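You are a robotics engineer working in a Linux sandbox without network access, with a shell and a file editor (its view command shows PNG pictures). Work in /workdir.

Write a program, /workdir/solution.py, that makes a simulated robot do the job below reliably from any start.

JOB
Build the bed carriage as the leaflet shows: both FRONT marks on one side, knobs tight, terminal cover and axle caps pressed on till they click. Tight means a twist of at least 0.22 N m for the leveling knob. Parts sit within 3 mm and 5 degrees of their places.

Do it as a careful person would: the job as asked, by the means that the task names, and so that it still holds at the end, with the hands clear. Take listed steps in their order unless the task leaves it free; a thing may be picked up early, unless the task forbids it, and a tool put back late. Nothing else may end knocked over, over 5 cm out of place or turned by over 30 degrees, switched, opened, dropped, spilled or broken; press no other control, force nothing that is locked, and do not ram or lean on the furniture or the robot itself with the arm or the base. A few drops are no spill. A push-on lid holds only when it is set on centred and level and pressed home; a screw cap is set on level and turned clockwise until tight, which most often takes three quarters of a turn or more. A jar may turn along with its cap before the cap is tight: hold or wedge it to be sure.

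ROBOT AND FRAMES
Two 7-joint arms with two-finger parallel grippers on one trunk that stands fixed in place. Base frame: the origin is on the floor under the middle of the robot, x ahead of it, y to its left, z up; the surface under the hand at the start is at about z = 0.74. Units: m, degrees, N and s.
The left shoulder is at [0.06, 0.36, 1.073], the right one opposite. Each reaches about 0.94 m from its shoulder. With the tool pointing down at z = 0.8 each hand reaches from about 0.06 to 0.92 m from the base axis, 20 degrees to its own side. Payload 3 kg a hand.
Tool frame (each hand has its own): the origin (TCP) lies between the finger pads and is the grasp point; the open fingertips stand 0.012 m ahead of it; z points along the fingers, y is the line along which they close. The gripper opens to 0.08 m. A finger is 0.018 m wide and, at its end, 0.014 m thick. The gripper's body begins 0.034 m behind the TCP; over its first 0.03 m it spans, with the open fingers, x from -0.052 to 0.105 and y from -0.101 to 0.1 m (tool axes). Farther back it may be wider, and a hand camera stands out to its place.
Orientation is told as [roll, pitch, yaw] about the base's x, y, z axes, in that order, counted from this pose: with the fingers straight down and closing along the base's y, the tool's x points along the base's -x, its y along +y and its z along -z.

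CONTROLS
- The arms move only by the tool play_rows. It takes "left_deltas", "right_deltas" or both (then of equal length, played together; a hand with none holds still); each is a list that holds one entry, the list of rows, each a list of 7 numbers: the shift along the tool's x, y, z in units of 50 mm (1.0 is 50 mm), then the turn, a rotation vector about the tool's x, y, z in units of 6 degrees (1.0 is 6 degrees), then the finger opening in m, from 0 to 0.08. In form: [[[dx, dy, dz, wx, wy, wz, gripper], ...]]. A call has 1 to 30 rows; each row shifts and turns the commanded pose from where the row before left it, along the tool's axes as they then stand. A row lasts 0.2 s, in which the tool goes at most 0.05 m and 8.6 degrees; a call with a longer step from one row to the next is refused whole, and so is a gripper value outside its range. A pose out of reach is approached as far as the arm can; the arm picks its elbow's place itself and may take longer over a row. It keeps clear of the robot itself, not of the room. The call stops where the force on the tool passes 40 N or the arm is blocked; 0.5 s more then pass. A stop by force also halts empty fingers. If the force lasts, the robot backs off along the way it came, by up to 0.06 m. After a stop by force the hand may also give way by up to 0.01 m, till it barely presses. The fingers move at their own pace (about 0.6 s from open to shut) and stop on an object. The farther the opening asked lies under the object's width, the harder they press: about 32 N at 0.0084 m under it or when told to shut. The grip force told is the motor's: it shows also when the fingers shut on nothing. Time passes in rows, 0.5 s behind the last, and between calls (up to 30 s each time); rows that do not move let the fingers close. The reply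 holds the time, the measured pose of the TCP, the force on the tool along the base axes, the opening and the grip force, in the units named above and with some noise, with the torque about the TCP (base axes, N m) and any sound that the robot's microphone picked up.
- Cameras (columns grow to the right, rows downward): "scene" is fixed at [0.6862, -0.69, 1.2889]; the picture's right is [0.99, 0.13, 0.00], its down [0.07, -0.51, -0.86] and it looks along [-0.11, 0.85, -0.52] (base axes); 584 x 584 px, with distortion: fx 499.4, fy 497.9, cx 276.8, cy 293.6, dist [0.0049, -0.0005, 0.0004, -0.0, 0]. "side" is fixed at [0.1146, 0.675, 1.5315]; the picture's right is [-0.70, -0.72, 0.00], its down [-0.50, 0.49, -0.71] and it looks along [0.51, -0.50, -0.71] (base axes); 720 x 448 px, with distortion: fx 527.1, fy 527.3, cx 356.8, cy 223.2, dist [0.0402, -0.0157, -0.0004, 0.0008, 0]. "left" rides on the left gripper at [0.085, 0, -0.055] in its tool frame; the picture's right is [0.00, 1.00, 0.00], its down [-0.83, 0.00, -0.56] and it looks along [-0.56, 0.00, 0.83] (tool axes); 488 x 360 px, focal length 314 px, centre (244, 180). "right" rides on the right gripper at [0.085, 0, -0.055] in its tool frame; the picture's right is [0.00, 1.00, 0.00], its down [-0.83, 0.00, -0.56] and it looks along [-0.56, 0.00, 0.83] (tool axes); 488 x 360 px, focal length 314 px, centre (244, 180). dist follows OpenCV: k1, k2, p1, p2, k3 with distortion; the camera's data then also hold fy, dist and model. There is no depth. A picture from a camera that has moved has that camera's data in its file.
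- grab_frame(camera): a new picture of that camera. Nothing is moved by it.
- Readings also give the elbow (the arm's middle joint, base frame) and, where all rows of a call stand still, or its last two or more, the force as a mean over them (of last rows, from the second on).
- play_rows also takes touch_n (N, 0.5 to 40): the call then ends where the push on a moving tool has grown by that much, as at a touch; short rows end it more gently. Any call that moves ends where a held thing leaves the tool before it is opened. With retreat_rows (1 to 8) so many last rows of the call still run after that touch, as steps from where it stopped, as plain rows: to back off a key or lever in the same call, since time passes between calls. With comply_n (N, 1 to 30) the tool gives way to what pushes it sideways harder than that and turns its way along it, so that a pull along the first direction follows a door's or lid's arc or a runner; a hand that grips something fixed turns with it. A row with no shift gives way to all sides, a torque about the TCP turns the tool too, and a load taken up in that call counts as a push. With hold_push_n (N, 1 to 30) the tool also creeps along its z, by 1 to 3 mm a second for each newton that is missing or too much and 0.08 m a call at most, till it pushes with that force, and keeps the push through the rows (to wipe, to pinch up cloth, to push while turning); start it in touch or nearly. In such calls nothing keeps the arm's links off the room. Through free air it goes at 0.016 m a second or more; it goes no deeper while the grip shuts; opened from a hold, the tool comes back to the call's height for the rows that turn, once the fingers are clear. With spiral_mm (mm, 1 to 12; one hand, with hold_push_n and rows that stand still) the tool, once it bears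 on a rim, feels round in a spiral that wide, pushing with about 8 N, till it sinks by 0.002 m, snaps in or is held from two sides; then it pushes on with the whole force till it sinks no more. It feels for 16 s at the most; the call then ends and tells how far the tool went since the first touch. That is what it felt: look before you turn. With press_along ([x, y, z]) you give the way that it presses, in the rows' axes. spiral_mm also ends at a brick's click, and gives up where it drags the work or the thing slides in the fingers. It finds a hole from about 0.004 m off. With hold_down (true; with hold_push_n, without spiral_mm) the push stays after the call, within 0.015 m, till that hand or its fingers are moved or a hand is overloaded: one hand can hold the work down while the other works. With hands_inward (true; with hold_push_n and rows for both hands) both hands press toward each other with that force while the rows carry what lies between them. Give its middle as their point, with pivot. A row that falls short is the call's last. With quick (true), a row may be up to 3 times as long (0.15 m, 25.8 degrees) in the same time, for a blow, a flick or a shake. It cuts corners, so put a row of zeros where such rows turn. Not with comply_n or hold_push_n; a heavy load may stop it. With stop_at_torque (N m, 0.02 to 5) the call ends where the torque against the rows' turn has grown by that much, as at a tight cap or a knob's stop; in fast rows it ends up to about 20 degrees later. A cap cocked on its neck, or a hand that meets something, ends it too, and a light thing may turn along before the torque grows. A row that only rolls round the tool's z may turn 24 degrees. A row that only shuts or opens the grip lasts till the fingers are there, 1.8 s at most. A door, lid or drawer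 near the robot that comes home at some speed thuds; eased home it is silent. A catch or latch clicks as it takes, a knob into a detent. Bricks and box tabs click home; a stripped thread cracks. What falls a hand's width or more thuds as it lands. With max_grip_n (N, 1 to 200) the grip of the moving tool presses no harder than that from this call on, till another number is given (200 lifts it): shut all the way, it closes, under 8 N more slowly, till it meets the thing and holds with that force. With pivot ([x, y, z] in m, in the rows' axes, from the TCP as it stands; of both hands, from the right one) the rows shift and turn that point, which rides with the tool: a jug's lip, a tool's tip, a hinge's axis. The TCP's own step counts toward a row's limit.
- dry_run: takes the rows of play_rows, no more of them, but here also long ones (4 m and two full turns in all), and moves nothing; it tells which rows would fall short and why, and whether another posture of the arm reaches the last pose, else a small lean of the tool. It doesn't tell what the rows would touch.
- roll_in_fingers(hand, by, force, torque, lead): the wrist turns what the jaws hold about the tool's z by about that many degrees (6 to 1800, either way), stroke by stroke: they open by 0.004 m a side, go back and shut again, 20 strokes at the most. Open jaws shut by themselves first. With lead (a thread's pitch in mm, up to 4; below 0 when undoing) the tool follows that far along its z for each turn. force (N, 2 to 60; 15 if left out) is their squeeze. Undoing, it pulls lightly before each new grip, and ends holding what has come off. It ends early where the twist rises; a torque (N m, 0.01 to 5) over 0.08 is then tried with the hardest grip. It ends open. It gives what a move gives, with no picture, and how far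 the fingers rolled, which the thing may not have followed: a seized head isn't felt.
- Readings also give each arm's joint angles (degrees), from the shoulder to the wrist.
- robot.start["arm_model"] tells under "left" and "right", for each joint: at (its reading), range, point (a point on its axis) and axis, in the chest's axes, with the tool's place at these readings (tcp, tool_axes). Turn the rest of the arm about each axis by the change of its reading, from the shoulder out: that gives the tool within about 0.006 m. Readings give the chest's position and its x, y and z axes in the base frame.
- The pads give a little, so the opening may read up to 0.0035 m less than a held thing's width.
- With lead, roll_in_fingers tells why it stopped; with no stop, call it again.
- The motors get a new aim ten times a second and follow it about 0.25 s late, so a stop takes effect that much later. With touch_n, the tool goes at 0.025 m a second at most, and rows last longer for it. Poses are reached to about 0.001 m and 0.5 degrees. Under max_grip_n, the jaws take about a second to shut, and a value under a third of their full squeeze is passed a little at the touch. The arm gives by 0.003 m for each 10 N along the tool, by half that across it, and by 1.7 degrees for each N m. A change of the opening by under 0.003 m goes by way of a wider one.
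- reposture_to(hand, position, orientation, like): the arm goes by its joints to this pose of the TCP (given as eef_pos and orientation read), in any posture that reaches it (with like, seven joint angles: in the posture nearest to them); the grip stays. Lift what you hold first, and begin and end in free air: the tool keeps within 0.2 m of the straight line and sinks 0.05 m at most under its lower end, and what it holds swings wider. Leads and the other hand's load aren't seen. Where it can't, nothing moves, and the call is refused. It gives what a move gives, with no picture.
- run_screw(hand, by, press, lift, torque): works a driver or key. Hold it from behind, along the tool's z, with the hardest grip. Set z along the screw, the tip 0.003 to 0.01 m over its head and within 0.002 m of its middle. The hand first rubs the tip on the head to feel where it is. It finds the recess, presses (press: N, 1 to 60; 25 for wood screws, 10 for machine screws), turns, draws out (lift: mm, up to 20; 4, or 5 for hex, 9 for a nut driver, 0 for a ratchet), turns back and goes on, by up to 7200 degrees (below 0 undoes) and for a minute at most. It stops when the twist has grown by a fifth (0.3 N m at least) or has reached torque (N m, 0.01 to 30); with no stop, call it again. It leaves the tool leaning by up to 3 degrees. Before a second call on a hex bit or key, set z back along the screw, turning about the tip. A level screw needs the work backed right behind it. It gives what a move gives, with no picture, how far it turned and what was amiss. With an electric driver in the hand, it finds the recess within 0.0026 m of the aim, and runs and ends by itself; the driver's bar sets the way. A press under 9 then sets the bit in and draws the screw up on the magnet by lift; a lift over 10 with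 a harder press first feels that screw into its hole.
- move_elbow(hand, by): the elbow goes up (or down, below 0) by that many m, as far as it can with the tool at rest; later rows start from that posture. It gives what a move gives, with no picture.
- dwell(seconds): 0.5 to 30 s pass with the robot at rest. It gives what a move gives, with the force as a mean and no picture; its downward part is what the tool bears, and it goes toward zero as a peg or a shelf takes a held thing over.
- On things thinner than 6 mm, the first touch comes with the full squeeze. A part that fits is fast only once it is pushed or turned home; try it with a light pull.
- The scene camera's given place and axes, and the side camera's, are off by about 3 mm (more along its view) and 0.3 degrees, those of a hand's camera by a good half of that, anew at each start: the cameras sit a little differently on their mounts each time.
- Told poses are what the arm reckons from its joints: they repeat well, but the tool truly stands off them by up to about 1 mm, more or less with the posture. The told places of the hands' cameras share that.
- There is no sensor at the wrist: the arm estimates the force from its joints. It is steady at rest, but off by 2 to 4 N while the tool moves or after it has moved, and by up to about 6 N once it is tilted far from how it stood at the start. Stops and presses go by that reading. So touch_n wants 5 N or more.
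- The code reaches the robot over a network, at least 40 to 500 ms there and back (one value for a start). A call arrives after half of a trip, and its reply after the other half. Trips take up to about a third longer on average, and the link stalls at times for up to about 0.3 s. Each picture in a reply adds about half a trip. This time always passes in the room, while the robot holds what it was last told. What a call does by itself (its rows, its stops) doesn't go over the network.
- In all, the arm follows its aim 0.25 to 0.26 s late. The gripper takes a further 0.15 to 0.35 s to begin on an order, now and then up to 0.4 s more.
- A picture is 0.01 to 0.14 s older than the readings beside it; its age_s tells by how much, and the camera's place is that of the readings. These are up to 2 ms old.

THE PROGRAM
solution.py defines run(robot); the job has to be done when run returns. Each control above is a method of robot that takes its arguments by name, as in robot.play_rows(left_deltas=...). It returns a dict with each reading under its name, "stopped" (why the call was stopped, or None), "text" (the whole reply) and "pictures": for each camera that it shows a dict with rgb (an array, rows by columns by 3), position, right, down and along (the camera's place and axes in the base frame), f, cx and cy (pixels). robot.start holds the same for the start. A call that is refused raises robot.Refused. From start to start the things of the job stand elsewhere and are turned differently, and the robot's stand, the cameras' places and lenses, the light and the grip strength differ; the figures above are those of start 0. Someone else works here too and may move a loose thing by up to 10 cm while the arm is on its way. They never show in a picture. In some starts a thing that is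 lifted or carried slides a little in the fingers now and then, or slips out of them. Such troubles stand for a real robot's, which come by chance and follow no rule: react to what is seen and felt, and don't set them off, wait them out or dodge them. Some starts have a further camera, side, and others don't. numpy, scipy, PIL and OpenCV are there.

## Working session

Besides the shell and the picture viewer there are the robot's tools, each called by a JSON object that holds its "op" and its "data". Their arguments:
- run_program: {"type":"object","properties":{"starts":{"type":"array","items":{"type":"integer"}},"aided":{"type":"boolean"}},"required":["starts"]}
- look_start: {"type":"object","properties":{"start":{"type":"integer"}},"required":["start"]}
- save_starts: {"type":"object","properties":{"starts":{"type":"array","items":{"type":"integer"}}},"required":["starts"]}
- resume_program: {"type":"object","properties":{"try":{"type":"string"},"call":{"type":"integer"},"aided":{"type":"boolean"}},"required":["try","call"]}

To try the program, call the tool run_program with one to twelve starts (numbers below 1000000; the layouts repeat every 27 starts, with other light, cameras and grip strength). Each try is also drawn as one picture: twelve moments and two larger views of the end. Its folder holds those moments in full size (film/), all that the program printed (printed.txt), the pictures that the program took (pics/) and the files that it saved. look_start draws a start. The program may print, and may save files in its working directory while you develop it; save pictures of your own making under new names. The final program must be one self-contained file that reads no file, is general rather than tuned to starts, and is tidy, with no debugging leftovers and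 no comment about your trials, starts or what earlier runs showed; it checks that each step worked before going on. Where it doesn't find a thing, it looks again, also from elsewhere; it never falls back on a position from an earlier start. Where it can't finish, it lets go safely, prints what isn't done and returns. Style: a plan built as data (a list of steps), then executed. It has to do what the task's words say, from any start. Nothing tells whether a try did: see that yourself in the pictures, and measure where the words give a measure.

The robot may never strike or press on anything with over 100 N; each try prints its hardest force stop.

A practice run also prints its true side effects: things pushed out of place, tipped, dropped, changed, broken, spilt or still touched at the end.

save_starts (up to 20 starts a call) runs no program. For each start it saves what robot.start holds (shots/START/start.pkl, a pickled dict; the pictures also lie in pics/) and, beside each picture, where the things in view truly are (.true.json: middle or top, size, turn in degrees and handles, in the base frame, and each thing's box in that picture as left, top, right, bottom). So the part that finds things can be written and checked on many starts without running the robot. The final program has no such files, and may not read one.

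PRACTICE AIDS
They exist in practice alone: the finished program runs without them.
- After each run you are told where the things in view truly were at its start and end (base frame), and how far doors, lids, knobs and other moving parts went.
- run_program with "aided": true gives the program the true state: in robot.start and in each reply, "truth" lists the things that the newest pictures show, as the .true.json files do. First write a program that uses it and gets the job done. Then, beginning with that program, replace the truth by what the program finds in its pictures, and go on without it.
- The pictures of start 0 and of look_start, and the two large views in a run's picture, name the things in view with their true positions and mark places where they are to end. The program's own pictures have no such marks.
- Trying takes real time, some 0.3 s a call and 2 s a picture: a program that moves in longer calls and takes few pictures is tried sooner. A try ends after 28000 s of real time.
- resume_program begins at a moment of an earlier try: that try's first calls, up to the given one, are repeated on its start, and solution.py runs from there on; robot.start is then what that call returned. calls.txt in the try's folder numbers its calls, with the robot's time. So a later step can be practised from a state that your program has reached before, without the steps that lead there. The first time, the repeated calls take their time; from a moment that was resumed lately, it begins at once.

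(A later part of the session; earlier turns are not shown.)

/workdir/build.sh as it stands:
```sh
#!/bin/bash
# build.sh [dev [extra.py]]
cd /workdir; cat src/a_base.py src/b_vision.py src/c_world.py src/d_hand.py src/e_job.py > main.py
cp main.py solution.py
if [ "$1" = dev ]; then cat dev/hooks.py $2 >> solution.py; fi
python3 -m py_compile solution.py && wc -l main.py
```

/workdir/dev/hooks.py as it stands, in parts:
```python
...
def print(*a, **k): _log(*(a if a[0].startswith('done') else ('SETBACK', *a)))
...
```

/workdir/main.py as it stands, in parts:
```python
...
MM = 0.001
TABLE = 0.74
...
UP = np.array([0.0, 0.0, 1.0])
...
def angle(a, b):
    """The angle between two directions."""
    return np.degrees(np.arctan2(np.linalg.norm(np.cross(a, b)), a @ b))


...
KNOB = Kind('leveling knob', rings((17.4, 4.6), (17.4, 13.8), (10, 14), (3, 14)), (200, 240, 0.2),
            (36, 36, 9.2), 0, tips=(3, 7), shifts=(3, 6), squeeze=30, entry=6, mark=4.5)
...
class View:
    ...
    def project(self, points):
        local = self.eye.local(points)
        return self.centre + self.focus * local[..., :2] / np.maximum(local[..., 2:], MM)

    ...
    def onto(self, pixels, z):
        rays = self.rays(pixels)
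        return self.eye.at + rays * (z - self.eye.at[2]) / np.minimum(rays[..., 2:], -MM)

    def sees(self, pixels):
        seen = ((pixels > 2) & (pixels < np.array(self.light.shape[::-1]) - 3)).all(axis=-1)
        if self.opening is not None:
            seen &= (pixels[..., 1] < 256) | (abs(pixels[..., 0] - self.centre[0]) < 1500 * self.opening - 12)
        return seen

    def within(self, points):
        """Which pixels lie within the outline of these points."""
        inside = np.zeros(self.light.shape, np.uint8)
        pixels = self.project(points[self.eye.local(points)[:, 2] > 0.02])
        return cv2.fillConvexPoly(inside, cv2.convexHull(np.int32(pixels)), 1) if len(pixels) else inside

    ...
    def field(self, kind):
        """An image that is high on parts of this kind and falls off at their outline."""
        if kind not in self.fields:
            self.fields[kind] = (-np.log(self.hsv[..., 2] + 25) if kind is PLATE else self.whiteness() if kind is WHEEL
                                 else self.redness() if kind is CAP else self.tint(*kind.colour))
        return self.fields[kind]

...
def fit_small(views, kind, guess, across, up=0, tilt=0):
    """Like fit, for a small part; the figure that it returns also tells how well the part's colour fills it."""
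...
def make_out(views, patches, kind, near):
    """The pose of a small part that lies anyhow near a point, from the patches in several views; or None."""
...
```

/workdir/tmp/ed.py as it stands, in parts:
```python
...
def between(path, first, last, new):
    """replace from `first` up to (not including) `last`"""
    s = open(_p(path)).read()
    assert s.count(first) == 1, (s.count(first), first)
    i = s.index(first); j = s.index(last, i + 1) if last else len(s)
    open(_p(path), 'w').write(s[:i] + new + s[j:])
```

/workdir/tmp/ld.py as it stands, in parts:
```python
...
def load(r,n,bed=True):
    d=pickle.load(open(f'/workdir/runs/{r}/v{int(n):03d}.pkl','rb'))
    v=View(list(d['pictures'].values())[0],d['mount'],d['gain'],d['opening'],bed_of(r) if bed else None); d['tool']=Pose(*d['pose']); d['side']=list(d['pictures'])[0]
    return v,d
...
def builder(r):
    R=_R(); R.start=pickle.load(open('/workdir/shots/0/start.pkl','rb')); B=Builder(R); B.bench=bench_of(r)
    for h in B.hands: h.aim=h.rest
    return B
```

```bash
cd /workdir; cat dev/hooks.py; cat tmp/ld.py tmp/sv.py tmp/sum.sh tmp/ed.py
```

```text
# ================= development hooks (not part of the final program)
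import pickle as _pk, time as _time, traceback as _tb
np.set_printoptions(precision=1, suppress=True, linewidth=220)
_S = {'t': 0, 'n': 0, 'truth': {}, 'call': 0}
_print = print
def _log(*a):
    with open('log.txt', 'a') as f: _print(f"[{_S['t']:.0f} c{_S['call']}]", *a, file=f)
def print(*a, **k): _log(*(a if a[0].startswith('done') else ('SETBACK', *a)))
def _truth(kind, at):
    T = [t for t in _S.get('last', []) if t['name'] == kind.name]
    if not T: return None
    return min(T, key=lambda t: np.linalg.norm(np.array(t['centre']) - at))
def _err(kind, pose):
    c = pose([0, 0, 0.0145 if kind is PLATE else kind.solid[:, 2].max() / 2]); t = _truth(kind, c)
    return '' if t is None else f"err {(c - t['centre']) * 1e3} tilt {t['tilt']} yaw {t['yaw']} foot {t['foot_top_z'][0]}"
class _Robot:
    def __init__(s, r): s.r, s.start, s.Refused = r, r.start, r.Refused
    def __getattr__(s, n):
        f = getattr(s.r, n)
        def g(**k):
            r = f(**k); _S['call'] += 1; _S['t'] = r.get('t', _S['t'])
            if n == 'grab_frame':
                _S['last'] = r.get('truth', []); _S['reply'] = r
                for t in _S['last']:
                    if not any(u['name'] == t['name'] and np.linalg.norm(np.array(u['centre']) - t['centre']) < .004 for u in _S['truth'].values()):
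                        _S['truth'][len(_S['truth'])] = t
                        if _S['call'] > 16 and t['foot_top_z'][0] < .752 or 15 < t['tilt'] < 170: _log('   TRUTH new', t['name'], t['centre'], 'tilt', t['tilt'])
            elif n == 'play_rows':
                h = 'left' if 'left_deltas' in k else 'right'
                x = [l for l in r['text'].split('\n') if not l.startswith(('t:', 'left_', 'right_', 'chest', 'left joints', 'right joints', 'stops so'))]
                x = [l.replace("the force on the tool changed by as much as was asked; the commanded pose now lies on the row's line, as far along as the tool got", 'TOUCH').replace('the commanded pose is now the measured one', 'SYNC').replace('stopped in ', '').replace(f' ({h} hand)', '').replace(f'the {h} tool went since the first touch', 'went').replace('it sank and bears again, or is held from two sides', 'SANK') for l in x]
                o = {a: b for a, b in k.items() if a in ('touch_n', 'hold_push_n', 'stop_at_torque')}
                q = r[h + '_joint angles']
                if max(abs(q[0]), abs(q[2])) > 75 and _S['t'] > _S.get('qt', 0) + 25: _S['qt'] = _S['t']; _log('   JOINTS', h, q, np.array(r[h + '_eef_pos']) * 1e3, r[h + '_orientation'], r[h + '_elbow'])
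                if x or (o and 'stop_at_torque' not in o): _log('    ', h[0], len(k[h + '_deltas'][0]), o, np.array(r[h + '_eef_pos']) * 1e3, r[h + '_orientation'], 'F', r[h + '_ft_force'], *(['T', r[h + '_ft_torque']] if 'stop_at_torque' in o else []), 'o', r[h + '_opening'], x or '')
            return r
        return g
def _wrap(cls, name, after=None, before=None):
    f = getattr(cls, name)
    def g(*a, **k):
        b = before and before(*a, **k); r = f(*a, **k)
        if after: after(r, b, *a, **k)
        return r
    setattr(cls, name, g)
def _yaw(p): return round(float(np.degrees(np.arctan2(p.axes[1, 0], p.axes[0, 0]))), 2)
def _tilt(p): return round(float(angle(p.axes[:, 2], UP)))
def _looked(v, b, h, *a):
    ld = h.load and (h.load.kind.name, h.load.pose.at, h.load.pose.axes)
    _pk.dump(dict(pictures=_S['reply']['pictures'], truth=_S['last'], mount=h.mount, gain=h.gain, opening=h.opening, pose=(h.pose.at, h.pose.axes), load=ld), open(f"v{_S['call']:03d}.pkl", 'wb'))
_wrap(Hand, 'look', _looked)
def _moved(r, b, h, rows):
    e = (h.pose.at - h.aim.at) * 1e3; a = np.degrees(Rotation.from_matrix(h.pose.axes.T @ h.aim.axes).magnitude())
    if np.linalg.norm(e) > 1.8 or a > 1.2 or _S['call'] - b > (len(rows) + 29) // 30: _log('   OFF AIM', _S['call'] - b, h.side, e, round(a, 1), h.aim.at * 1e3, h.angles(h.aim), round(h.stretch(h.aim), 3))
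_wrap(Hand, 'move', _moved, lambda h, rows: _S['call'])
def _stock(r, b, B, v):
    _log('stock', ' | '.join(f"{k.name.split()[1]} " + ' '.join(f"({t.pose.at[0]*1e3:.0f},{t.pose.at[1]*1e3:.0f}{'' if t.known else '!'})" for t in B.parts(k) if t in r or t.known) + f" +{sum(t not in r and not t.known for t in B.parts(k))}?" for k in (PLATE,) + SMALL_KINDS if B.wanted(k)).replace(' +0?', ''))
_wrap(Bench, 'take_stock', _stock)
def _bench(r, b, s, _):
    B = s.bench
    _log('bed', B.bed.at * 1e3, _yaw(B.bed), 'stand', B.stand and ((B.stand.at - B.bed.at) * 1e3, _yaw(B.stand)), 'leaflet', B.leaflet and ((B.leaflet.at - B.bed.at) * 1e3, _yaw(B.leaflet)), 'mounts', [h.mount * 1e3 for h in s.hands])
_wrap(Builder, 'survey', _bench)
def _picked(r, b, s, t):
    h = t.hand
    _log('  picked' if r else '  NOT PICKED', t.thing.kind.name, h.side, '' if t.tidy else 'UNTIDY', f'lean {h.angles(t.start)[1]:.0f}>{h.angles(t.end)[1]:.0f} yaw {h.angles(t.start)[2]:.0f}>{h.angles(t.end)[2]:.0f} cost {t.cost:.1f}', 'held', h.load and h.load.middle * 1e3, t.thing.pose.at * 1e3, _err(t.thing.kind, t.thing.pose), 'o', h.opening, t.thing.known)
_wrap(Builder, 'pick', _picked)
def _inspected(r, b, s, t):
    n = [x for x in s.bench.loose if x not in b]
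    _log('  INSPECTED', t.kind.name, t.middle * 1e3, '->', *([n[0].middle * 1e3, 'tilt', _tilt(n[0].pose), _err(t.kind, n[0].pose)] if n else ['nothing', _err(t.kind, t.pose)]))
_wrap(Builder, 'inspect', _inspected, lambda s, t: list(s.bench.loose))
_wrap(Builder, 'set_down', lambda r, b, s, end, known: _log('  SET DOWN', s.bench.loose[-1].kind.name, s.bench.loose[-1].middle * 1e3, 'tilt', _tilt(s.bench.loose[-1].pose)))
_fit0 = fit
def fit(*a, **k):
    r = _fit0(*a, **k); _S['share'] = round(float(r[1]), 2); _S['fit'] = r[0]; return r
_wrap(Builder, 'locate_bed', lambda r, b, s, v: _log('  bed local', s.bench.bed.at * 1e3, _yaw(s.bench.bed), _S['share'], s.hand.load and 'load ' + _err(s.hand.load.kind, s.hand.pose * s.hand.load.pose) or ''))
_ms0 = measure_slide
def measure_slide(h, v):
    b = h.pose * h.load.pose; _ms0(h, v); _log('  plate in hand', (_S['fit'].at - b.at) * 1e3, _S['share'])
_wrap(Builder, 'is_seated', lambda r, b, s, step, v: _log('  seated', r, _S['share'] if step.kind is PLATE else np.array(v.filling(step.kind, s.bench.seat(step))) * 100, _err(step.kind, s.bench.seat(step))))
_wrap(Builder, 'put_on', lambda r, b, s, step, t: _log('  on at', ((s.hand.pose * s.hand.load.pose).at - s.bench.seat(step).at) * 1e3, 'click', s.hand.heard_click))
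_fl0 = flutes
def flutes(v, k):
    c = _fl0(v, k); t = _truth(KNOB, k(KNOB.middle))
    _log('  flutes', round(abs(c), 3), 'at', round(np.degrees(-np.angle(c)) / 20, 1), 'fit', (_S['fit'].at - k(KNOB.middle)) * 1e3, *(['true', round(wrap(20 * (t['yaw'] - _yaw(k))) / 20, 1), t['yaw'], t['foot_top_z']] if t else []), 'Tz', _S['reply'].get(list(_S['reply']['pictures'])[0] + '_ft_torque', [0] * 3)[2], 'grip', _S['reply'].get(list(_S['reply']['pictures'])[0] + '_grasp_force'))
    return c
_run0 = run
def run(robot):
    t0 = _time.time()
    try: _run0(_Robot(robot))
    except Exception: _log(_tb.format_exc()); _print('CRASH')
    _log('wall', round(_time.time() - t0))
_wrap(Hand, 'unwind', lambda r, b, h: _log('  UNWOUND', h.side, b[0], '->', h.joints, round(_S['t'] - b[1], 1)), lambda h: (h.joints, _S['t']))
import sys,pickle,glob,re,numpy as np,cv2
sys.path.insert(0,'/workdir')
import main as M
from main import *
np.set_printoptions(precision=1,suppress=True,linewidth=200)
def bed_of(r):
    m=re.search(r'\] bed \[ *([-\d.]+) +([-\d.]+) +[\d.]+ *\] ([-\d.]+)',open(f'/workdir/runs/{r}/log.txt').read())
    return Pose([float(m[1])*MM,float(m[2])*MM,BED_TOP],turn('z',float(m[3])))
def bench_of(r):
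    l=[x for x in open(f'/workdir/runs/{r}/log.txt') if '] bed [' in x][0]; b=Bench(bed_of(r))
    for n in ('stand','leaflet'):
        m=re.search(n+r' \(array\(\[(.*?)\]\), ([-\d.]+)\)',l)
        if m: setattr(b,n,Pose(b.bed.at+MM*np.array([float(x) for x in m[1].split(',')]),turn('z',float(m[2]))))
    return b
def load(r,n,bed=True):
    d=pickle.load(open(f'/workdir/runs/{r}/v{int(n):03d}.pkl','rb'))
    v=View(list(d['pictures'].values())[0],d['mount'],d['gain'],d['opening'],bed_of(r) if bed else None); d['tool']=Pose(*d['pose']); d['side']=list(d['pictures'])[0]
    return v,d
def calls(r): return sorted(int(f.split('/v')[-1][:-4]) for f in glob.glob(f'/workdir/runs/{r}/v*.pkl'))
KINDS={k.name:k for k in SMALL_KINDS+(PLATE,)}
class _R: Refused=KeyError
def builder(r):
    R=_R(); R.start=pickle.load(open('/workdir/shots/0/start.pkl','rb')); B=Builder(R); B.bench=bench_of(r)
    for h in B.hands: h.aim=h.rest
    return B
import sys,pickle,numpy as np,cv2
out,cols,scale=sys.argv[1],int(sys.argv[2]),float(sys.argv[3])
ims=[]
for f in sys.argv[4:]:
    r,n=f.split(':')
    d=pickle.load(open(f'/workdir/runs/{r}/v{int(n):03d}.pkl','rb'))
    p=list(d['pictures'].values())[0]
    im=cv2.resize(np.ascontiguousarray(p['rgb'][...,::-1]),None,fx=scale,fy=scale,interpolation=cv2.INTER_CUBIC)
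    cv2.putText(im,f,(4,14),0,0.5,(0,255,255),1);ims.append(im)
while len(ims)%cols: ims.append(ims[0]*0)
cv2.imwrite(out,np.vstack([np.hstack(ims[i:i+cols]) for i in range(0,len(ims),cols)]))
#!/bin/bash
# sum.sh run : troubles only
for d in /workdir/runs/$1_start${3:-*}; do echo "== $d picks $(grep -c '  picked' $d/log.txt) done $(grep -c 'done:' $d/log.txt)"; grep -E "SETBACK|SKIPPED|left the tool|seated False|Traceback|Error|wall|force on|blocked|short by|INSPECTED|NOT PICKED|SET DOWN|JOINTS" $d/log.txt | sed -E 's/leveling |terminal |silicone |guide |axle |carriage //g; s/INSPECTED ([a-z]+) \[[^]]*\] -> /I \1 /; s/ yaw [-0-9.]+ foot/ foot/; s/ +/ /g' | cut -c1-${2:-170}; done
"""sub(name, old, new) / between(name, first, last, new); name = a_base.. or a path under /workdir"""
def _p(n): return '/workdir/' + (n if '.' in n else f'src/{n}.py')
def sub(path, a, b):
    s = open(_p(path)).read()
    assert s.count(a) == 1, (path, s.count(a), a)
    open(_p(path), 'w').write(s.replace(a, b))
def between(path, first, last, new):
    """replace from `first` up to (not including) `last`"""
    s = open(_p(path)).read()
    assert s.count(first) == 1, (s.count(first), first)
    i = s.index(first); j = s.index(last, i + 1) if last else len(s)
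    open(_p(path), 'w').write(s[:i] + new + s[j:])
```

```bash
cd /workdir/tmp; ./sum.sh 019 200 61 | head -50; python3 sv.py a.png 3 1 019_start61:242 019_start61:263 019_start61:265 019_start61:267 019_start61:285 019_start61:287
```

```text
== /workdir/runs/019_start61 picks 10 done 15
[161 c91] SET DOWN plate [620.6 214.4 760.2] tilt 0
[212 c121] l 13 {} [ 609.7 -109.4 834.3] [-0.2, -0.3, -37.6] F [0.3, 0.7, 0.6] o 0.0299 ['row 8: the held thing left the tool; SYNC']
[212 c121] SETBACK mount the knob at (62, 68): the knob left the fingers
[466 c244] SETBACK mount the knob at (-62, -68): the hand met something on its way to the knob
[501 c267] I knob nothing err [-2.4 1.1 -2. ] tilt 21 foot 0.734
[538 c289] I knob nothing err [-2.2 1. -2. ] tilt 21 foot 0.734
[573 c311] I knob nothing err [-2.9 1.1 -2. ] tilt 21 foot 0.734
[609 c333] I knob nothing err [-2.1 1.3 -2. ] tilt 21 foot 0.734
[609 c333] SETBACK mount the knob at (-62, -68): no knob was found that can be taken
[644 c357] I knob nothing err [-2.2 1. -2. ] tilt 21 foot 0.734
[684 c381] I knob nothing err [-2.4 1.2 -2. ] tilt 21 foot 0.734
[719 c403] I knob nothing err [-2.7 1.1 -2. ] tilt 21 foot 0.734
[756 c425] I knob nothing err [-2.2 1.6 -2. ] tilt 21 foot 0.734
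[756 c425] SETBACK mount the knob at (-62, -68): no knob was found that can be taken
[792 c449] I knob nothing err [-2.4 1.4 -2. ] tilt 21 foot 0.734
[827 c471] I knob nothing err [-2.4 1.2 -2. ] tilt 21 foot 0.734
[860 c493] I knob nothing err [-2.9 1.1 -2. ] tilt 21 foot 0.734
[898 c515] I knob nothing err [-2.2 1.7 -2. ] tilt 21 foot 0.734
[898 c515] SETBACK mount the knob at (-62, -68): no knob was found that can be taken
[936 c539] I knob nothing err [-2.2 0.9 -2. ] tilt 21 foot 0.734
[974 c563] I knob nothing err [-2.4 1.2 -2. ] tilt 21 foot 0.734
[1007 c585] I knob nothing err [-2.8 0.9 -2. ] tilt 21 foot 0.734
[1044 c607] I knob nothing err [-2.4 1.4 -2. ] tilt 21 foot 0.734
[1044 c607] SETBACK mount the knob at (-62, -68): no knob was found that can be taken
[1080 c631] I knob nothing err [-2.4 1.2 -2. ] tilt 21 foot 0.734
[1114 c653] I knob nothing err [-2.4 1.2 -2. ] tilt 21 foot 0.734
[1147 c675] I knob nothing err [-2.8 0.9 -2. ] tilt 21 foot 0.734
[1184 c697] I knob nothing err [-2.2 1.5 -2. ] tilt 21 foot 0.734
[1184 c697] SETBACK mount the knob at (-62, -68): no knob was found that can be taken
[1184 c697] SETBACK stopped, because it could not mount the knob at (-62, -68); not done: mount the knob at (-62, -68); tighten the knob at (-62, -68); mount the knob at (-62, 68); tighten the knob at
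[1188 c699] wall 1346
```

View /workdir/tmp/a.png

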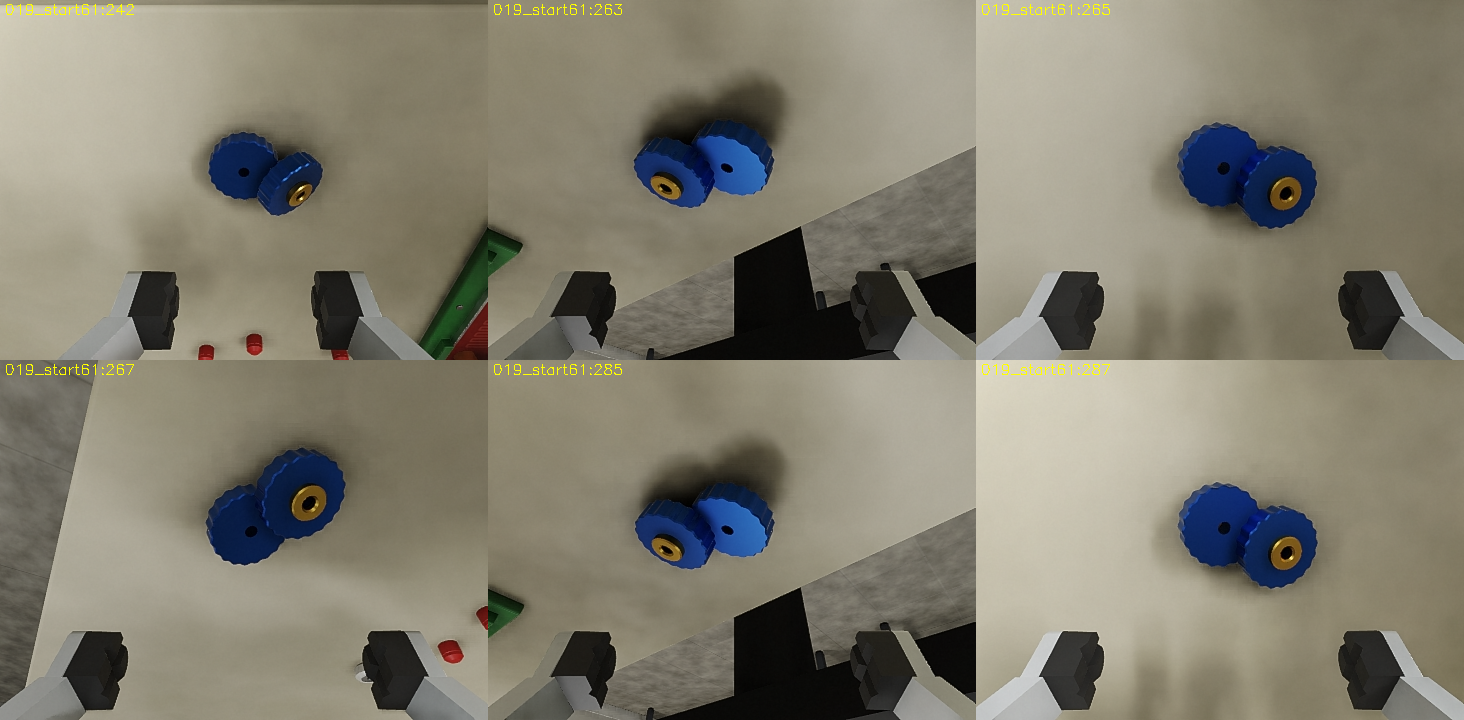

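```bash
cd /workdir; cp -r src src_v4; cd tmp; cat > e1.py <<'EOF'
from ed import *
between('b_vision', 'def spot_patches(', 'def fit_small(', '''def lobes(blot):
    """The middle pixels of the pieces into which a patch falls at its necks, as it does where two parts touch."""
    contours, _ = cv2.findContours(blot, cv2.RETR_EXTERNAL, cv2.CHAIN_APPROX_NONE)
    depth = cv2.distanceTransform(cv2.fillPoly(blot, contours, 1), cv2.DIST_L2, cv2.DIST_MASK_PRECISE)
    return list(max((cv2.connectedComponentsWithStats(np.uint8(depth > level * depth.max()))[3][1:]
                     for level in np.arange(0.2, 0.92, 0.025)), key=len))


def spot_patches(view, kind, masks):
    """The middle pixels of the patches that have about the colour and size of such a part, outside some hulls."""
    shown = np.uint8(view.field(kind) > 0.5)
    for points in masks:
        shown &= 1 - view.within(points)
    width = int(3 * MM * view.focus / (view.eye.at[2] - TABLE)) | 1
    shown = cv2.morphologyEx(shown, cv2.MORPH_OPEN, np.ones((width, width)))
    count, labels, stats, middles = cv2.connectedComponentsWithStats(shown)
    patches = []
    for label in range(1, count):
        left, top, across, down, area = stats[label]
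        outline = view.project(view.onto(middles[label], TABLE) + kind.solid).astype(np.float32)
        size = area / max(cv2.contourArea(cv2.convexHull(outline)), 1)
        if 0.22 < size < 6 and view.sees(np.array([(left, top), (left, top + down), (left + across, top + down)])).all():
            patches += lobes(np.uint8(labels == label)) if size > 1.2 else [middles[label]]
    return patches


''')
EOF
python3 e1.py; cd ..; ./build.sh; cd tmp; cat > r1.py <<'EOF'
from ld import *
import time
r='019_start61'
B=builder(r); b=B.bench
for n in (242,248,250,252,256,258,260,263,265,267,285,287,289):
    try: v,d=load(r,n)
    except Exception: continue
    print(n,[ (v.onto(p,TABLE+.012)[:2]*1e3) for p in b.patches(v,KNOB)])
for ns in ((263,265,267),(285,287,289)):
    vs=[load(r,n)[0] for n in ns]; d=load(r,ns[0])[1]
    T=[t for t in d['truth'] if t['name']==KNOB.name]
    for t in T:
        t0=time.time()
        p=make_out(vs,[b.patches(v,KNOB) for v in vs],KNOB,np.array(t['centre'])+[.003,.003,0])
        print(t['centre'],t['tilt'],'->',p and ((p([0,0,.007])-t['centre'])*1e3,angle(p.axes[:,2],UP)),time.time()-t0)
EOF
python3 r1.py; sed -n '/c120\]/,/c122\]/p;/c24[0-9]\]/p' ../runs/019_start61/log.txt | cut -c1-260
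```

```text
1516 main.py
242 [array([ 482.9, -289.1])]
248 [array([ 484. , -291.9]), array([ 488.9, -279.8]), array([ 493.2, -268.4]), array([ 692.2, -111.6]), array([693.4,  38.4])]
250 [array([ 483.6, -290.8]), array([ 492.1, -269.1]), array([690.9, -96.6]), array([691.8,  52.7])]
252 [array([ 483.8, -290.2]), array([ 487.8, -279.4]), array([ 491.2, -269.7]), array([690.8, -81.8])]
256 [array([694.8,  22.2])]
258 [array([694.3,   7.2])]
260 []
263 [array([ 488.4, -291.6]), array([ 508.2, -270.9])]
265 [array([ 485. , -291.8]), array([ 489.1, -280.9]), array([ 493.6, -269.7])]
267 [array([ 492.5, -266.9]), array([ 483.6, -290.1])]
285 [array([ 487.9, -292.2]), array([ 504.3, -275.3]), array([ 502.2, -276.2]), array([ 501.3, -276.5])]
287 [array([ 485.1, -291.7]), array([ 488.4, -282.8]), array([ 490.2, -278.3]), array([ 493.8, -269.1])]
289 [array([ 492.8, -266.9]), array([ 484. , -290.2])]
[0.672, -0.109, 0.783] 0 -> (array([-187.7, -184.9,  -35.3]), np.float64(18.22667502915276)) 0.2892441749572754
[0.486, -0.294, 0.749] 21 -> (array([-1.7,  0.1, -1.3]), np.float64(18.22667502915276)) 0.2577686309814453
[0.496, -0.267, 0.753] 159 -> (array([-11.7, -26.9,  -5.3]), np.float64(18.22667502915276)) 0.2665140628814697
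[0.672, 0.027, 0.783] 0 -> (array([-187.7, -320.9,  -35.3]), np.float64(18.22667502915276)) 0.26009058952331543
[0.672, -0.109, 0.783] 0 -> None 0.28447580337524414
[0.486, -0.294, 0.749] 21 -> (array([-1.4,  0.1, -1.4]), np.float64(17.805132605947076)) 0.2500271797180176
[0.496, -0.267, 0.753] 159 -> None 0.27863359451293945
[0.672, 0.027, 0.783] 0 -> None 0.27173542976379395
[209 c120]   picked leveling knob left  lean -0>-0 yaw -45>-30 cost 0.5 held [0.8 0.  4.9] [ 554.5 -225.6  740. ] err [-0.5 -0.6  0. ] tilt 0 yaw -90.0 foot 0.74 o 0.0355 False
[212 c121]      l 13 {} [ 609.7 -109.4  834.3] [-0.2, -0.3, -37.6] F [0.3, 0.7, 0.6] o 0.0299 ['row 8: the held thing left the tool; SYNC']
[212 c121] SETBACK mount the leveling knob at (62, 68): the leveling knob left the fingers
[216 c125]    TRUTH new leveling knob [0.492, -0.27, 0.756] tilt 144
[224 c132]   UNWOUND left [2.8, 14.3, -17.1, 111.3, 5.0, 55.6, -16.8] -> [-12.4, 13.4, -1.1, 111.8, 0.1, 55.0, -13.6] 2.5
[228 c134]    OFF AIM 2 right [0.3 0.2 0.9] 0.5 [ 514.4  -70.1 1044.4] [ 0. 10.  0.] 0.518
[231 c139] stock knob (484,-296) (484,-226) (552,-295) | wheel (734,-87) (658,-388) (754,-301) | cap (682,-209) (664,-286) (685,-331)
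[238 c143]      r 8 {'touch_n': 8} [ 553.1 -293.6  753.9] [0.4, 0.4, 0.0] F [0.6, -0.7, -0.7] o 0.045 
[240 c144]   picked leveling knob right  lean -0>-0 yaw 0>30 cost 0.5 held [-0.3 -0.   4.6] [ 553.3 -295.2  740. ] err [-1.7 -0.2  0. ] tilt 0 yaw -90.0 foot 0.74 o 0.0358 False
[246 c147]   bed local [610.1 -40.8 753. ] 0.05 0.44 load err [-1.  -1.2 -0.2] tilt 1 yaw -60.0 foot 0.8
[248 c148]      r 9 {'touch_n': 5} [671.1  27.8 802.1] [0.2, -0.2, 30.3] F [0.8, 0.3, -0.1] o 0.0349 ['row 8: TOUCH']
[251 c149]      r 3 {'hold_push_n': 10} [670.3  26.9 795.7] [0.1, -0.3, 30.3] F [2.3, 1.1, 0.5] o 0.0349 ['went: [-0.001, -0.0007, -0.0062]', 'row 3: SANK; SYNC']
[251 c149]   on at [-1.3 -0.1  0.9] click False
[253 c152]   bed local [610.1 -40.8 753. ] 0.05 0.36 
[253 c152]   seated True [87.3  5.3] err [ 0.  -0.8  0. ] tilt 0 yaw -49.0 foot 0.781
[253 c152] done: mount the leveling knob at (62, 68)
[325 c177]      r 25 {'stop_at_torque': 0.3} [672.9  27.5 790.3] [0.1, -0.1, 22.2] F [1.0, 3.4, 0.3] T [-0.21, 0.05, 0.01] o 0.0349 ['row 11: the torque grew by the amount asked; SYNC']
[334 c181]   flutes 0.012 at -3.3 fit [2.4 3.1 2.7] true -3.0 -93.0 [0.776, 0.79] Tz 0 grip None
[336 c183]   flutes 0.021 at -5.3 fit [3.2 0.8 2.2] true -3.0 -93.0 [0.776, 0.79] Tz 0 grip None
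[339 c185] done: tighten the leveling knob at (62, 68)
[346 c187]    OFF AIM 2 right [-0.1 -0.3 -0.2] 0.2 [ 645.  -500.1  999.9] [ 0. -0.  0.] 0.531
[356 c191]      l 9 {'touch_n': 8} [ 482.9 -225.6  754.4] [-0.1, 0.4, -45.2] F [-0.1, -0.1, 1.3] o 0.045 
[358 c192]   picked leveling knob left  lean -0>-0 yaw -45>-30 cost 1.0 held [-1.3 -0.   5.5] [ 484.5 -225.8  740. ] err [-0.5 -0.8  0. ] tilt 0 yaw -90.0 foot 0.74 o 0.0353 False
[363 c195]   bed local [610.1 -40.6 753. ] -0.25 0.46 load err [0.2 0.5 0.1] tilt 0 yaw -75.0 foot 0.798
[366 c196]      l 9 {'touch_n': 5} [ 670.3 -107.7  795.5] [-0.3, 0.3, -30.1] F [1.4, 0.7, 0.0] o 0.0349 ['row 9: TOUCH']
[366 c196]   on at [-0.4  0.5 -0.2] click False
[368 c199]   bed local [610.1 -40.6 753. ] -0.25 0.39 
[368 c199]   seated True [89.8  5.3] err [-0.2 -0.9  0. ] tilt 0 yaw -75.0 foot 0.781
[368 c199] done: mount the leveling knob at (62, -68)
[436 c224]      l 25 {'stop_at_torque': 0.3} [ 671.6 -108.8  790.6] [-0.1, 0.4, -166.0] F [2.4, 0.0, 1.2] T [0.02, 0.13, -0.22] o 0.0349 ['row 11: the torque grew by the amount asked; SYNC']
[445 c228]   flutes 0.022 at 4.1 fit [-2.2 -1.6  1.9] true 4.2 -104.0 [0.776, 0.79] Tz 0 grip None
[447 c230]   flutes 0.018 at -4.2 fit [-2.  -1.   1.7] true -3.8 -112.0 [0.776, 0.79] Tz 0 grip None
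[451 c234]   flutes 0.02 at -4.5 fit [-1.8 -1.4  1.8] true -3.8 -112.0 [0.776, 0.79] Tz 0 grip None
[453 c236]   flutes 0.015 at -4.7 fit [-2.  -1.2  1.7] true -4.8 -113.0 [0.776, 0.79] Tz 0 grip None
[456 c238] done: tighten the leveling knob at (62, -68)
[460 c240]    OFF AIM 2 left [-0.4 -0.1 -0.3] 0.5 [644.8 500.  999.9] [ 0. -0. -0.] 0.531
[460 c240]    OFF AIM 2 left [-0.4 -0.1 -0.3] 0.5 [644.8 500.  999.9] [ 0. -0. -0.] 0.531
[466 c244]      r 9 {'touch_n': 8} [ 481.8 -296.7  773.7] [0.1, 0.1, 0.0] F [0.7, 1.0, 0.1] o 0.045 ['row 7: TOUCH']
[466 c244]      r 9 {'touch_n': 8} [ 481.8 -296.7  773.7] [0.1, 0.1, 0.0] F [0.7, 1.0, 0.1] o 0.045 ['row 7: TOUCH']
[466 c244] SETBACK mount the leveling knob at (-62, -68): the hand met something on its way to the leveling knob
[466 c244] SETBACK mount the leveling knob at (-62, -68): the hand met something on its way to the leveling knob
[471 c248]    TRUTH new leveling knob [0.496, -0.267, 0.753] tilt 159
[471 c248]    TRUTH new leveling knob [0.496, -0.267, 0.753] tilt 159
[481 c255]    OFF AIM 2 left [ 0.2 -0.7 -0.3] 0.3 [ 514.3   79.  1044. ] [ 0. 10.  0.] 0.514
[485 c260] stock knob (484,-293!) | wheel (734,-87) (658,-388) (754,-301) | cap (682,-209) (665,-287) (683,-330)
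[501 c267]   INSPECTED leveling knob [ 483.6 -292.9  749.2] -> nothing err [-2.4  1.1 -2. ] tilt 21 yaw -87.0 foot 0.734
[514 c276]   UNWOUND right [9.6, 14.5, -24.4, 111.8, 6.9, 55.4, -18.3] -> [-12.6, 13.4, -0.8, 111.9, 0.2, 54.9, -13.5] 2.5
[522 c282] stock knob (484,-293!) | wheel (734,-86) (658,-388) (754,-301) | cap (682,-209) (665,-287) (683,-330)
[538 c289]   INSPECTED leveling knob [ 483.8 -293.   749.2] -> nothing err [-2.2  1.  -2. ] tilt 21 yaw -87.0 foot 0.734
[550 c298]   UNWOUND right [0.9, 13.8, -15.3, 111.8, 4.5, 55.2, -16.6] -> [-10.0, 13.3, -3.7, 111.8, 1.0, 55.0, -14.2] 2.4
[558 c304] stock knob (483,-293!) | wheel (734,-87) (658,-388) (754,-301) | cap (682,-210) (665,-287) (683,-330)
[573 c311]   INSPECTED leveling knob [ 483.1 -292.9  749.2] -> nothing err [-2.9  1.1 -2. ] tilt 21 yaw -87.0 foot 0.734
[585 c320]   UNWOUND right [31.6, 19.4, -48.7, 111.5, 17.4, 56.7, -25.2] -> [-12.6, 13.3, -1.0, 111.9, 0.4, 54.9, -14.0] 3.2
[593 c326] stock knob (484,-293!) | wheel (734,-87) (658,-388) (754,-301) | cap (682,-210) (665,-287) (683,-330)
[609 c333]   INSPECTED leveling knob [ 483.9 -292.7  749.2] -> nothing err [-2.1  1.3 -2. ] tilt 21 yaw -87.0 foot 0.734
[609 c333] SETBACK mount the leveling knob at (-62, -68): no leveling knob was found that can be taken
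[623 c344]   UNWOUND right [18.2, 16.2, -33.8, 111.4, 10.7, 55.8, -21.0] -> [-12.5, 13.3, -1.0, 112.1, 0.4, 54.6, -13.8] 2.8
[629 c350] stock knob (484,-293!) | wheel (734,-87) (658,-388) (754,-301) | cap (682,-210) (665,-287) (683,-330)
[644 c357]   INSPECTED leveling knob [ 483.8 -293.   749.2] -> nothing err [-2.2  1.  -2. ] tilt 21 yaw -87.0 foot 0.734
[657 c366]   UNWOUND right [15.9, 15.2, -31.3, 112.0, 9.7, 55.4, -20.3] -> [-12.8, 13.1, -0.7, 112.2, 0.1, 54.7, -13.3] 2.7
[665 c372] stock knob (484,-293!) | wheel (734,-87) (658,-388) (754,-301) | cap (682,-210) (665,-287) (683,-330)
[670 c375]   UNWOUND left [4.2, 13.9, -18.7, 111.9, 5.3, 55.3, -16.8] -> [-11.7, 13.3, -1.7, 112.1, 0.3, 54.8, -13.3] 2.5
[684 c381]   INSPECTED leveling knob [ 483.6 -292.8  749.2] -> nothing err [-2.4  1.2 -2. ] tilt 21 yaw -87.0 foot 0.734
[696 c390]   UNWOUND right [0.9, 13.8, -15.2, 111.9, 4.7, 55.0, -16.8] -> [-12.5, 13.3, -0.9, 112.1, 0.4, 54.7, -13.8] 3.2
[704 c396] stock knob (483,-293!) | wheel (734,-87) (657,-388) (754,-301) | cap (683,-209) (665,-287) (683,-330)
[719 c403]   INSPECTED leveling knob [ 483.3 -292.9  749.2] -> nothing err [-2.7  1.1 -2. ] tilt 21 yaw -87.0 foot 0.734
[732 c412]   UNWOUND right [31.2, 19.1, -48.1, 111.6, 17.2, 56.6, -25.0] -> [-12.4, 13.3, -1.1, 112.0, 0.4, 54.9, -13.7] 3.1
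[740 c418] stock knob (484,-292!) | wheel (734,-87) (657,-388) (754,-301) | cap (683,-209) (665,-287) (683,-330)
[756 c425]   INSPECTED leveling knob [ 483.8 -292.4  749.2] -> nothing err [-2.2  1.6 -2. ] tilt 21 yaw -87.0 foot 0.734
[756 c425] SETBACK mount the leveling knob at (-62, -68): no leveling knob was found that can be taken
[769 c436]   UNWOUND right [18.5, 15.9, -34.1, 111.8, 10.7, 55.6, -20.7] -> [-12.9, 13.3, -0.6, 111.9, 0.3, 55.0, -13.6] 2.8
[777 c442] stock knob (484,-293!) | wheel (734,-87) (657,-388) (754,-301) | cap (683,-209) (665,-287) (683,-330)
[792 c449]   INSPECTED leveling knob [ 483.6 -292.6  749.2] -> nothing err [-2.4  1.4 -2. ] tilt 21 yaw -87.0 foot 0.734
[804 c458]   UNWOUND right [15.3, 15.3, -30.6, 111.8, 9.5, 55.4, -19.7] -> [-12.5, 13.3, -1.0, 111.9, 0.4, 55.0, -13.6] 2.8
[812 c464] stock knob (484,-293!) | wheel (734,-87) (657,-388) (754,-301) | cap (683,-209) (665,-287) (683,-330)
[827 c471]   INSPECTED leveling knob [ 483.6 -292.8  749.2] -> nothing err [-2.4  1.2 -2. ] tilt 21 yaw -87.0 foot 0.734
[839 c480]   UNWOUND right [1.1, 13.6, -15.4, 112.1, 4.4, 54.9, -16.4] -> [-13.0, 13.3, -0.5, 112.1, 0.1, 54.7, -13.4] 2.5
[845 c486] stock knob (483,-293!) | wheel (734,-87) (657,-388) (754,-301) | cap (683,-209) (665,-287) (683,-330)
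[860 c493]   INSPECTED leveling knob [ 483.1 -292.9  749.2] -> nothing err [-2.9  1.1 -2. ] tilt 21 yaw -87.0 foot 0.734
[876 c502]   UNWOUND right [31.7, 19.1, -48.7, 111.7, 17.2, 56.7, -24.9] -> [-12.6, 13.1, -0.9, 112.4, 0.3, 54.4, -13.6] 3.9
[882 c508] stock knob (484,-292!) | wheel (734,-87) (657,-388) (754,-301) | cap (683,-209) (665,-287) (683,-330)
[898 c515]   INSPECTED leveling knob [ 483.8 -292.3  749.2] -> nothing err [-2.2  1.7 -2. ] tilt 21 yaw -87.0 foot 0.734
[898 c515] SETBACK mount the leveling knob at (-62, -68): no leveling knob was found that can be taken
[911 c526]   UNWOUND right [18.2, 16.0, -33.9, 111.4, 10.6, 56.0, -20.6] -> [-12.8, 13.4, -0.7, 111.8, 0.3, 55.1, -13.6] 2.8
[919 c532] stock knob (484,-293!) | wheel (734,-87) (657,-388) (754,-301) | cap (683,-209) (665,-287) (683,-330)
[936 c539]   INSPECTED leveling knob [ 483.8 -293.1  749.2] -> nothing err [-2.2  0.9 -2. ] tilt 21 yaw -87.0 foot 0.734
[948 c548]   UNWOUND right [15.4, 15.6, -30.8, 111.4, 9.8, 56.0, -20.2] -> [-12.6, 13.4, -0.8, 111.8, 0.4, 55.2, -13.7] 2.7
[955 c554] stock knob (484,-293!) | wheel (734,-87) (657,-388) (754,-301) | cap (683,-209) (665,-287) (683,-330)
[960 c557]   UNWOUND left [3.6, 14.0, -18.1, 111.8, 5.4, 55.1, -17.2] -> [-12.5, 13.3, -1.0, 112.0, 0.2, 54.8, -13.7] 2.4
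[974 c563]   INSPECTED leveling knob [ 483.6 -292.8  749.2] -> nothing err [-2.4  1.2 -2. ] tilt 21 yaw -87.0 foot 0.734
[985 c572]   UNWOUND right [1.0, 13.9, -15.3, 111.6, 4.6, 55.4, -16.4] -> [-12.8, 13.3, -0.6, 111.8, 0.1, 55.1, -13.4] 2.4
[991 c578] stock knob (483,-293!) | wheel (734,-87) (657,-388) (754,-301) | cap (682,-210) (665,-287) (683,-330)
[1007 c585]   INSPECTED leveling knob [ 483.2 -293.1  749.2] -> nothing err [-2.8  0.9 -2. ] tilt 21 yaw -87.0 foot 0.734
[1021 c594]   UNWOUND right [30.5, 18.9, -47.3, 111.6, 16.6, 56.4, -24.5] -> [-13.0, 13.3, -0.6, 111.9, 0.3, 54.8, -13.6] 3.1
[1028 c600] stock knob (484,-293!) | wheel (734,-87) (657,-388) (754,-301) | cap (682,-210) (665,-287) (683,-330)
[1044 c607]   INSPECTED leveling knob [ 483.6 -292.6  749.2] -> nothing err [-2.4  1.4 -2. ] tilt 21 yaw -87.0 foot 0.734
[1044 c607] SETBACK mount the leveling knob at (-62, -68): no leveling knob was found that can be taken
[1057 c618]   UNWOUND right [18.0, 16.0, -33.7, 111.6, 10.8, 56.0, -20.9] -> [-12.6, 13.3, -0.9, 112.0, 0.2, 54.9, -13.6] 2.8
[1063 c624] stock knob (484,-293!) | wheel (734,-87) (657,-388) (754,-301) | cap (682,-210) (665,-287) (683,-330)
[1080 c631]   INSPECTED leveling knob [ 483.6 -292.8  749.2] -> nothing err [-2.4  1.2 -2. ] tilt 21 yaw -87.0 foot 0.734
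[1091 c640]   UNWOUND right [16.0, 15.5, -31.4, 111.5, 9.8, 55.8, -20.1] -> [-12.4, 13.2, -1.1, 112.1, 0.2, 54.7, -13.6] 2.8
[1098 c646] stock knob (484,-293!) | wheel (734,-87) (657,-388) (754,-301) | cap (682,-210) (665,-287) (683,-330)
[1114 c653]   INSPECTED leveling knob [ 483.6 -292.8  749.2] -> nothing err [-2.4  1.2 -2. ] tilt 21 yaw -87.0 foot 0.734
[1125 c662]   UNWOUND right [1.0, 13.7, -15.3, 112.0, 4.5, 54.9, -16.7] -> [-13.0, 13.1, -0.5, 112.2, 0.3, 54.5, -13.8] 2.3
[1132 c668] stock knob (483,-293!) | wheel (734,-87) (657,-388) (754,-301) | cap (682,-210) (665,-287) (683,-330)
[1147 c675]   INSPECTED leveling knob [ 483.2 -293.1  749.2] -> nothing err [-2.8  0.9 -2. ] tilt 21 yaw -87.0 foot 0.734
[1160 c684]   UNWOUND right [30.1, 19.1, -47.0, 111.4, 16.8, 56.7, -25.0] -> [-12.9, 13.5, -0.6, 111.8, 0.4, 54.9, -13.6] 3.2
[1168 c690] stock knob (484,-293!) | wheel (734,-87) (657,-388) (754,-301) | cap (682,-210) (665,-287) (683,-330)
[1184 c697]   INSPECTED leveling knob [ 483.8 -292.5  749.2] -> nothing err [-2.2  1.5 -2. ] tilt 21 yaw -87.0 foot 0.734
[1184 c697] SETBACK mount the leveling knob at (-62, -68): no leveling knob was found that can be taken
[1184 c697] SETBACK stopped, because it could not mount the leveling knob at (-62, -68); not done: mount the leveling knob at (-62, -68); tighten the leveling knob at (-62, -68); mount the leveling knob at (-62, 68); tighten the leveling knob at (-62, 68); mou
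[1188 c699] wall 1346
```

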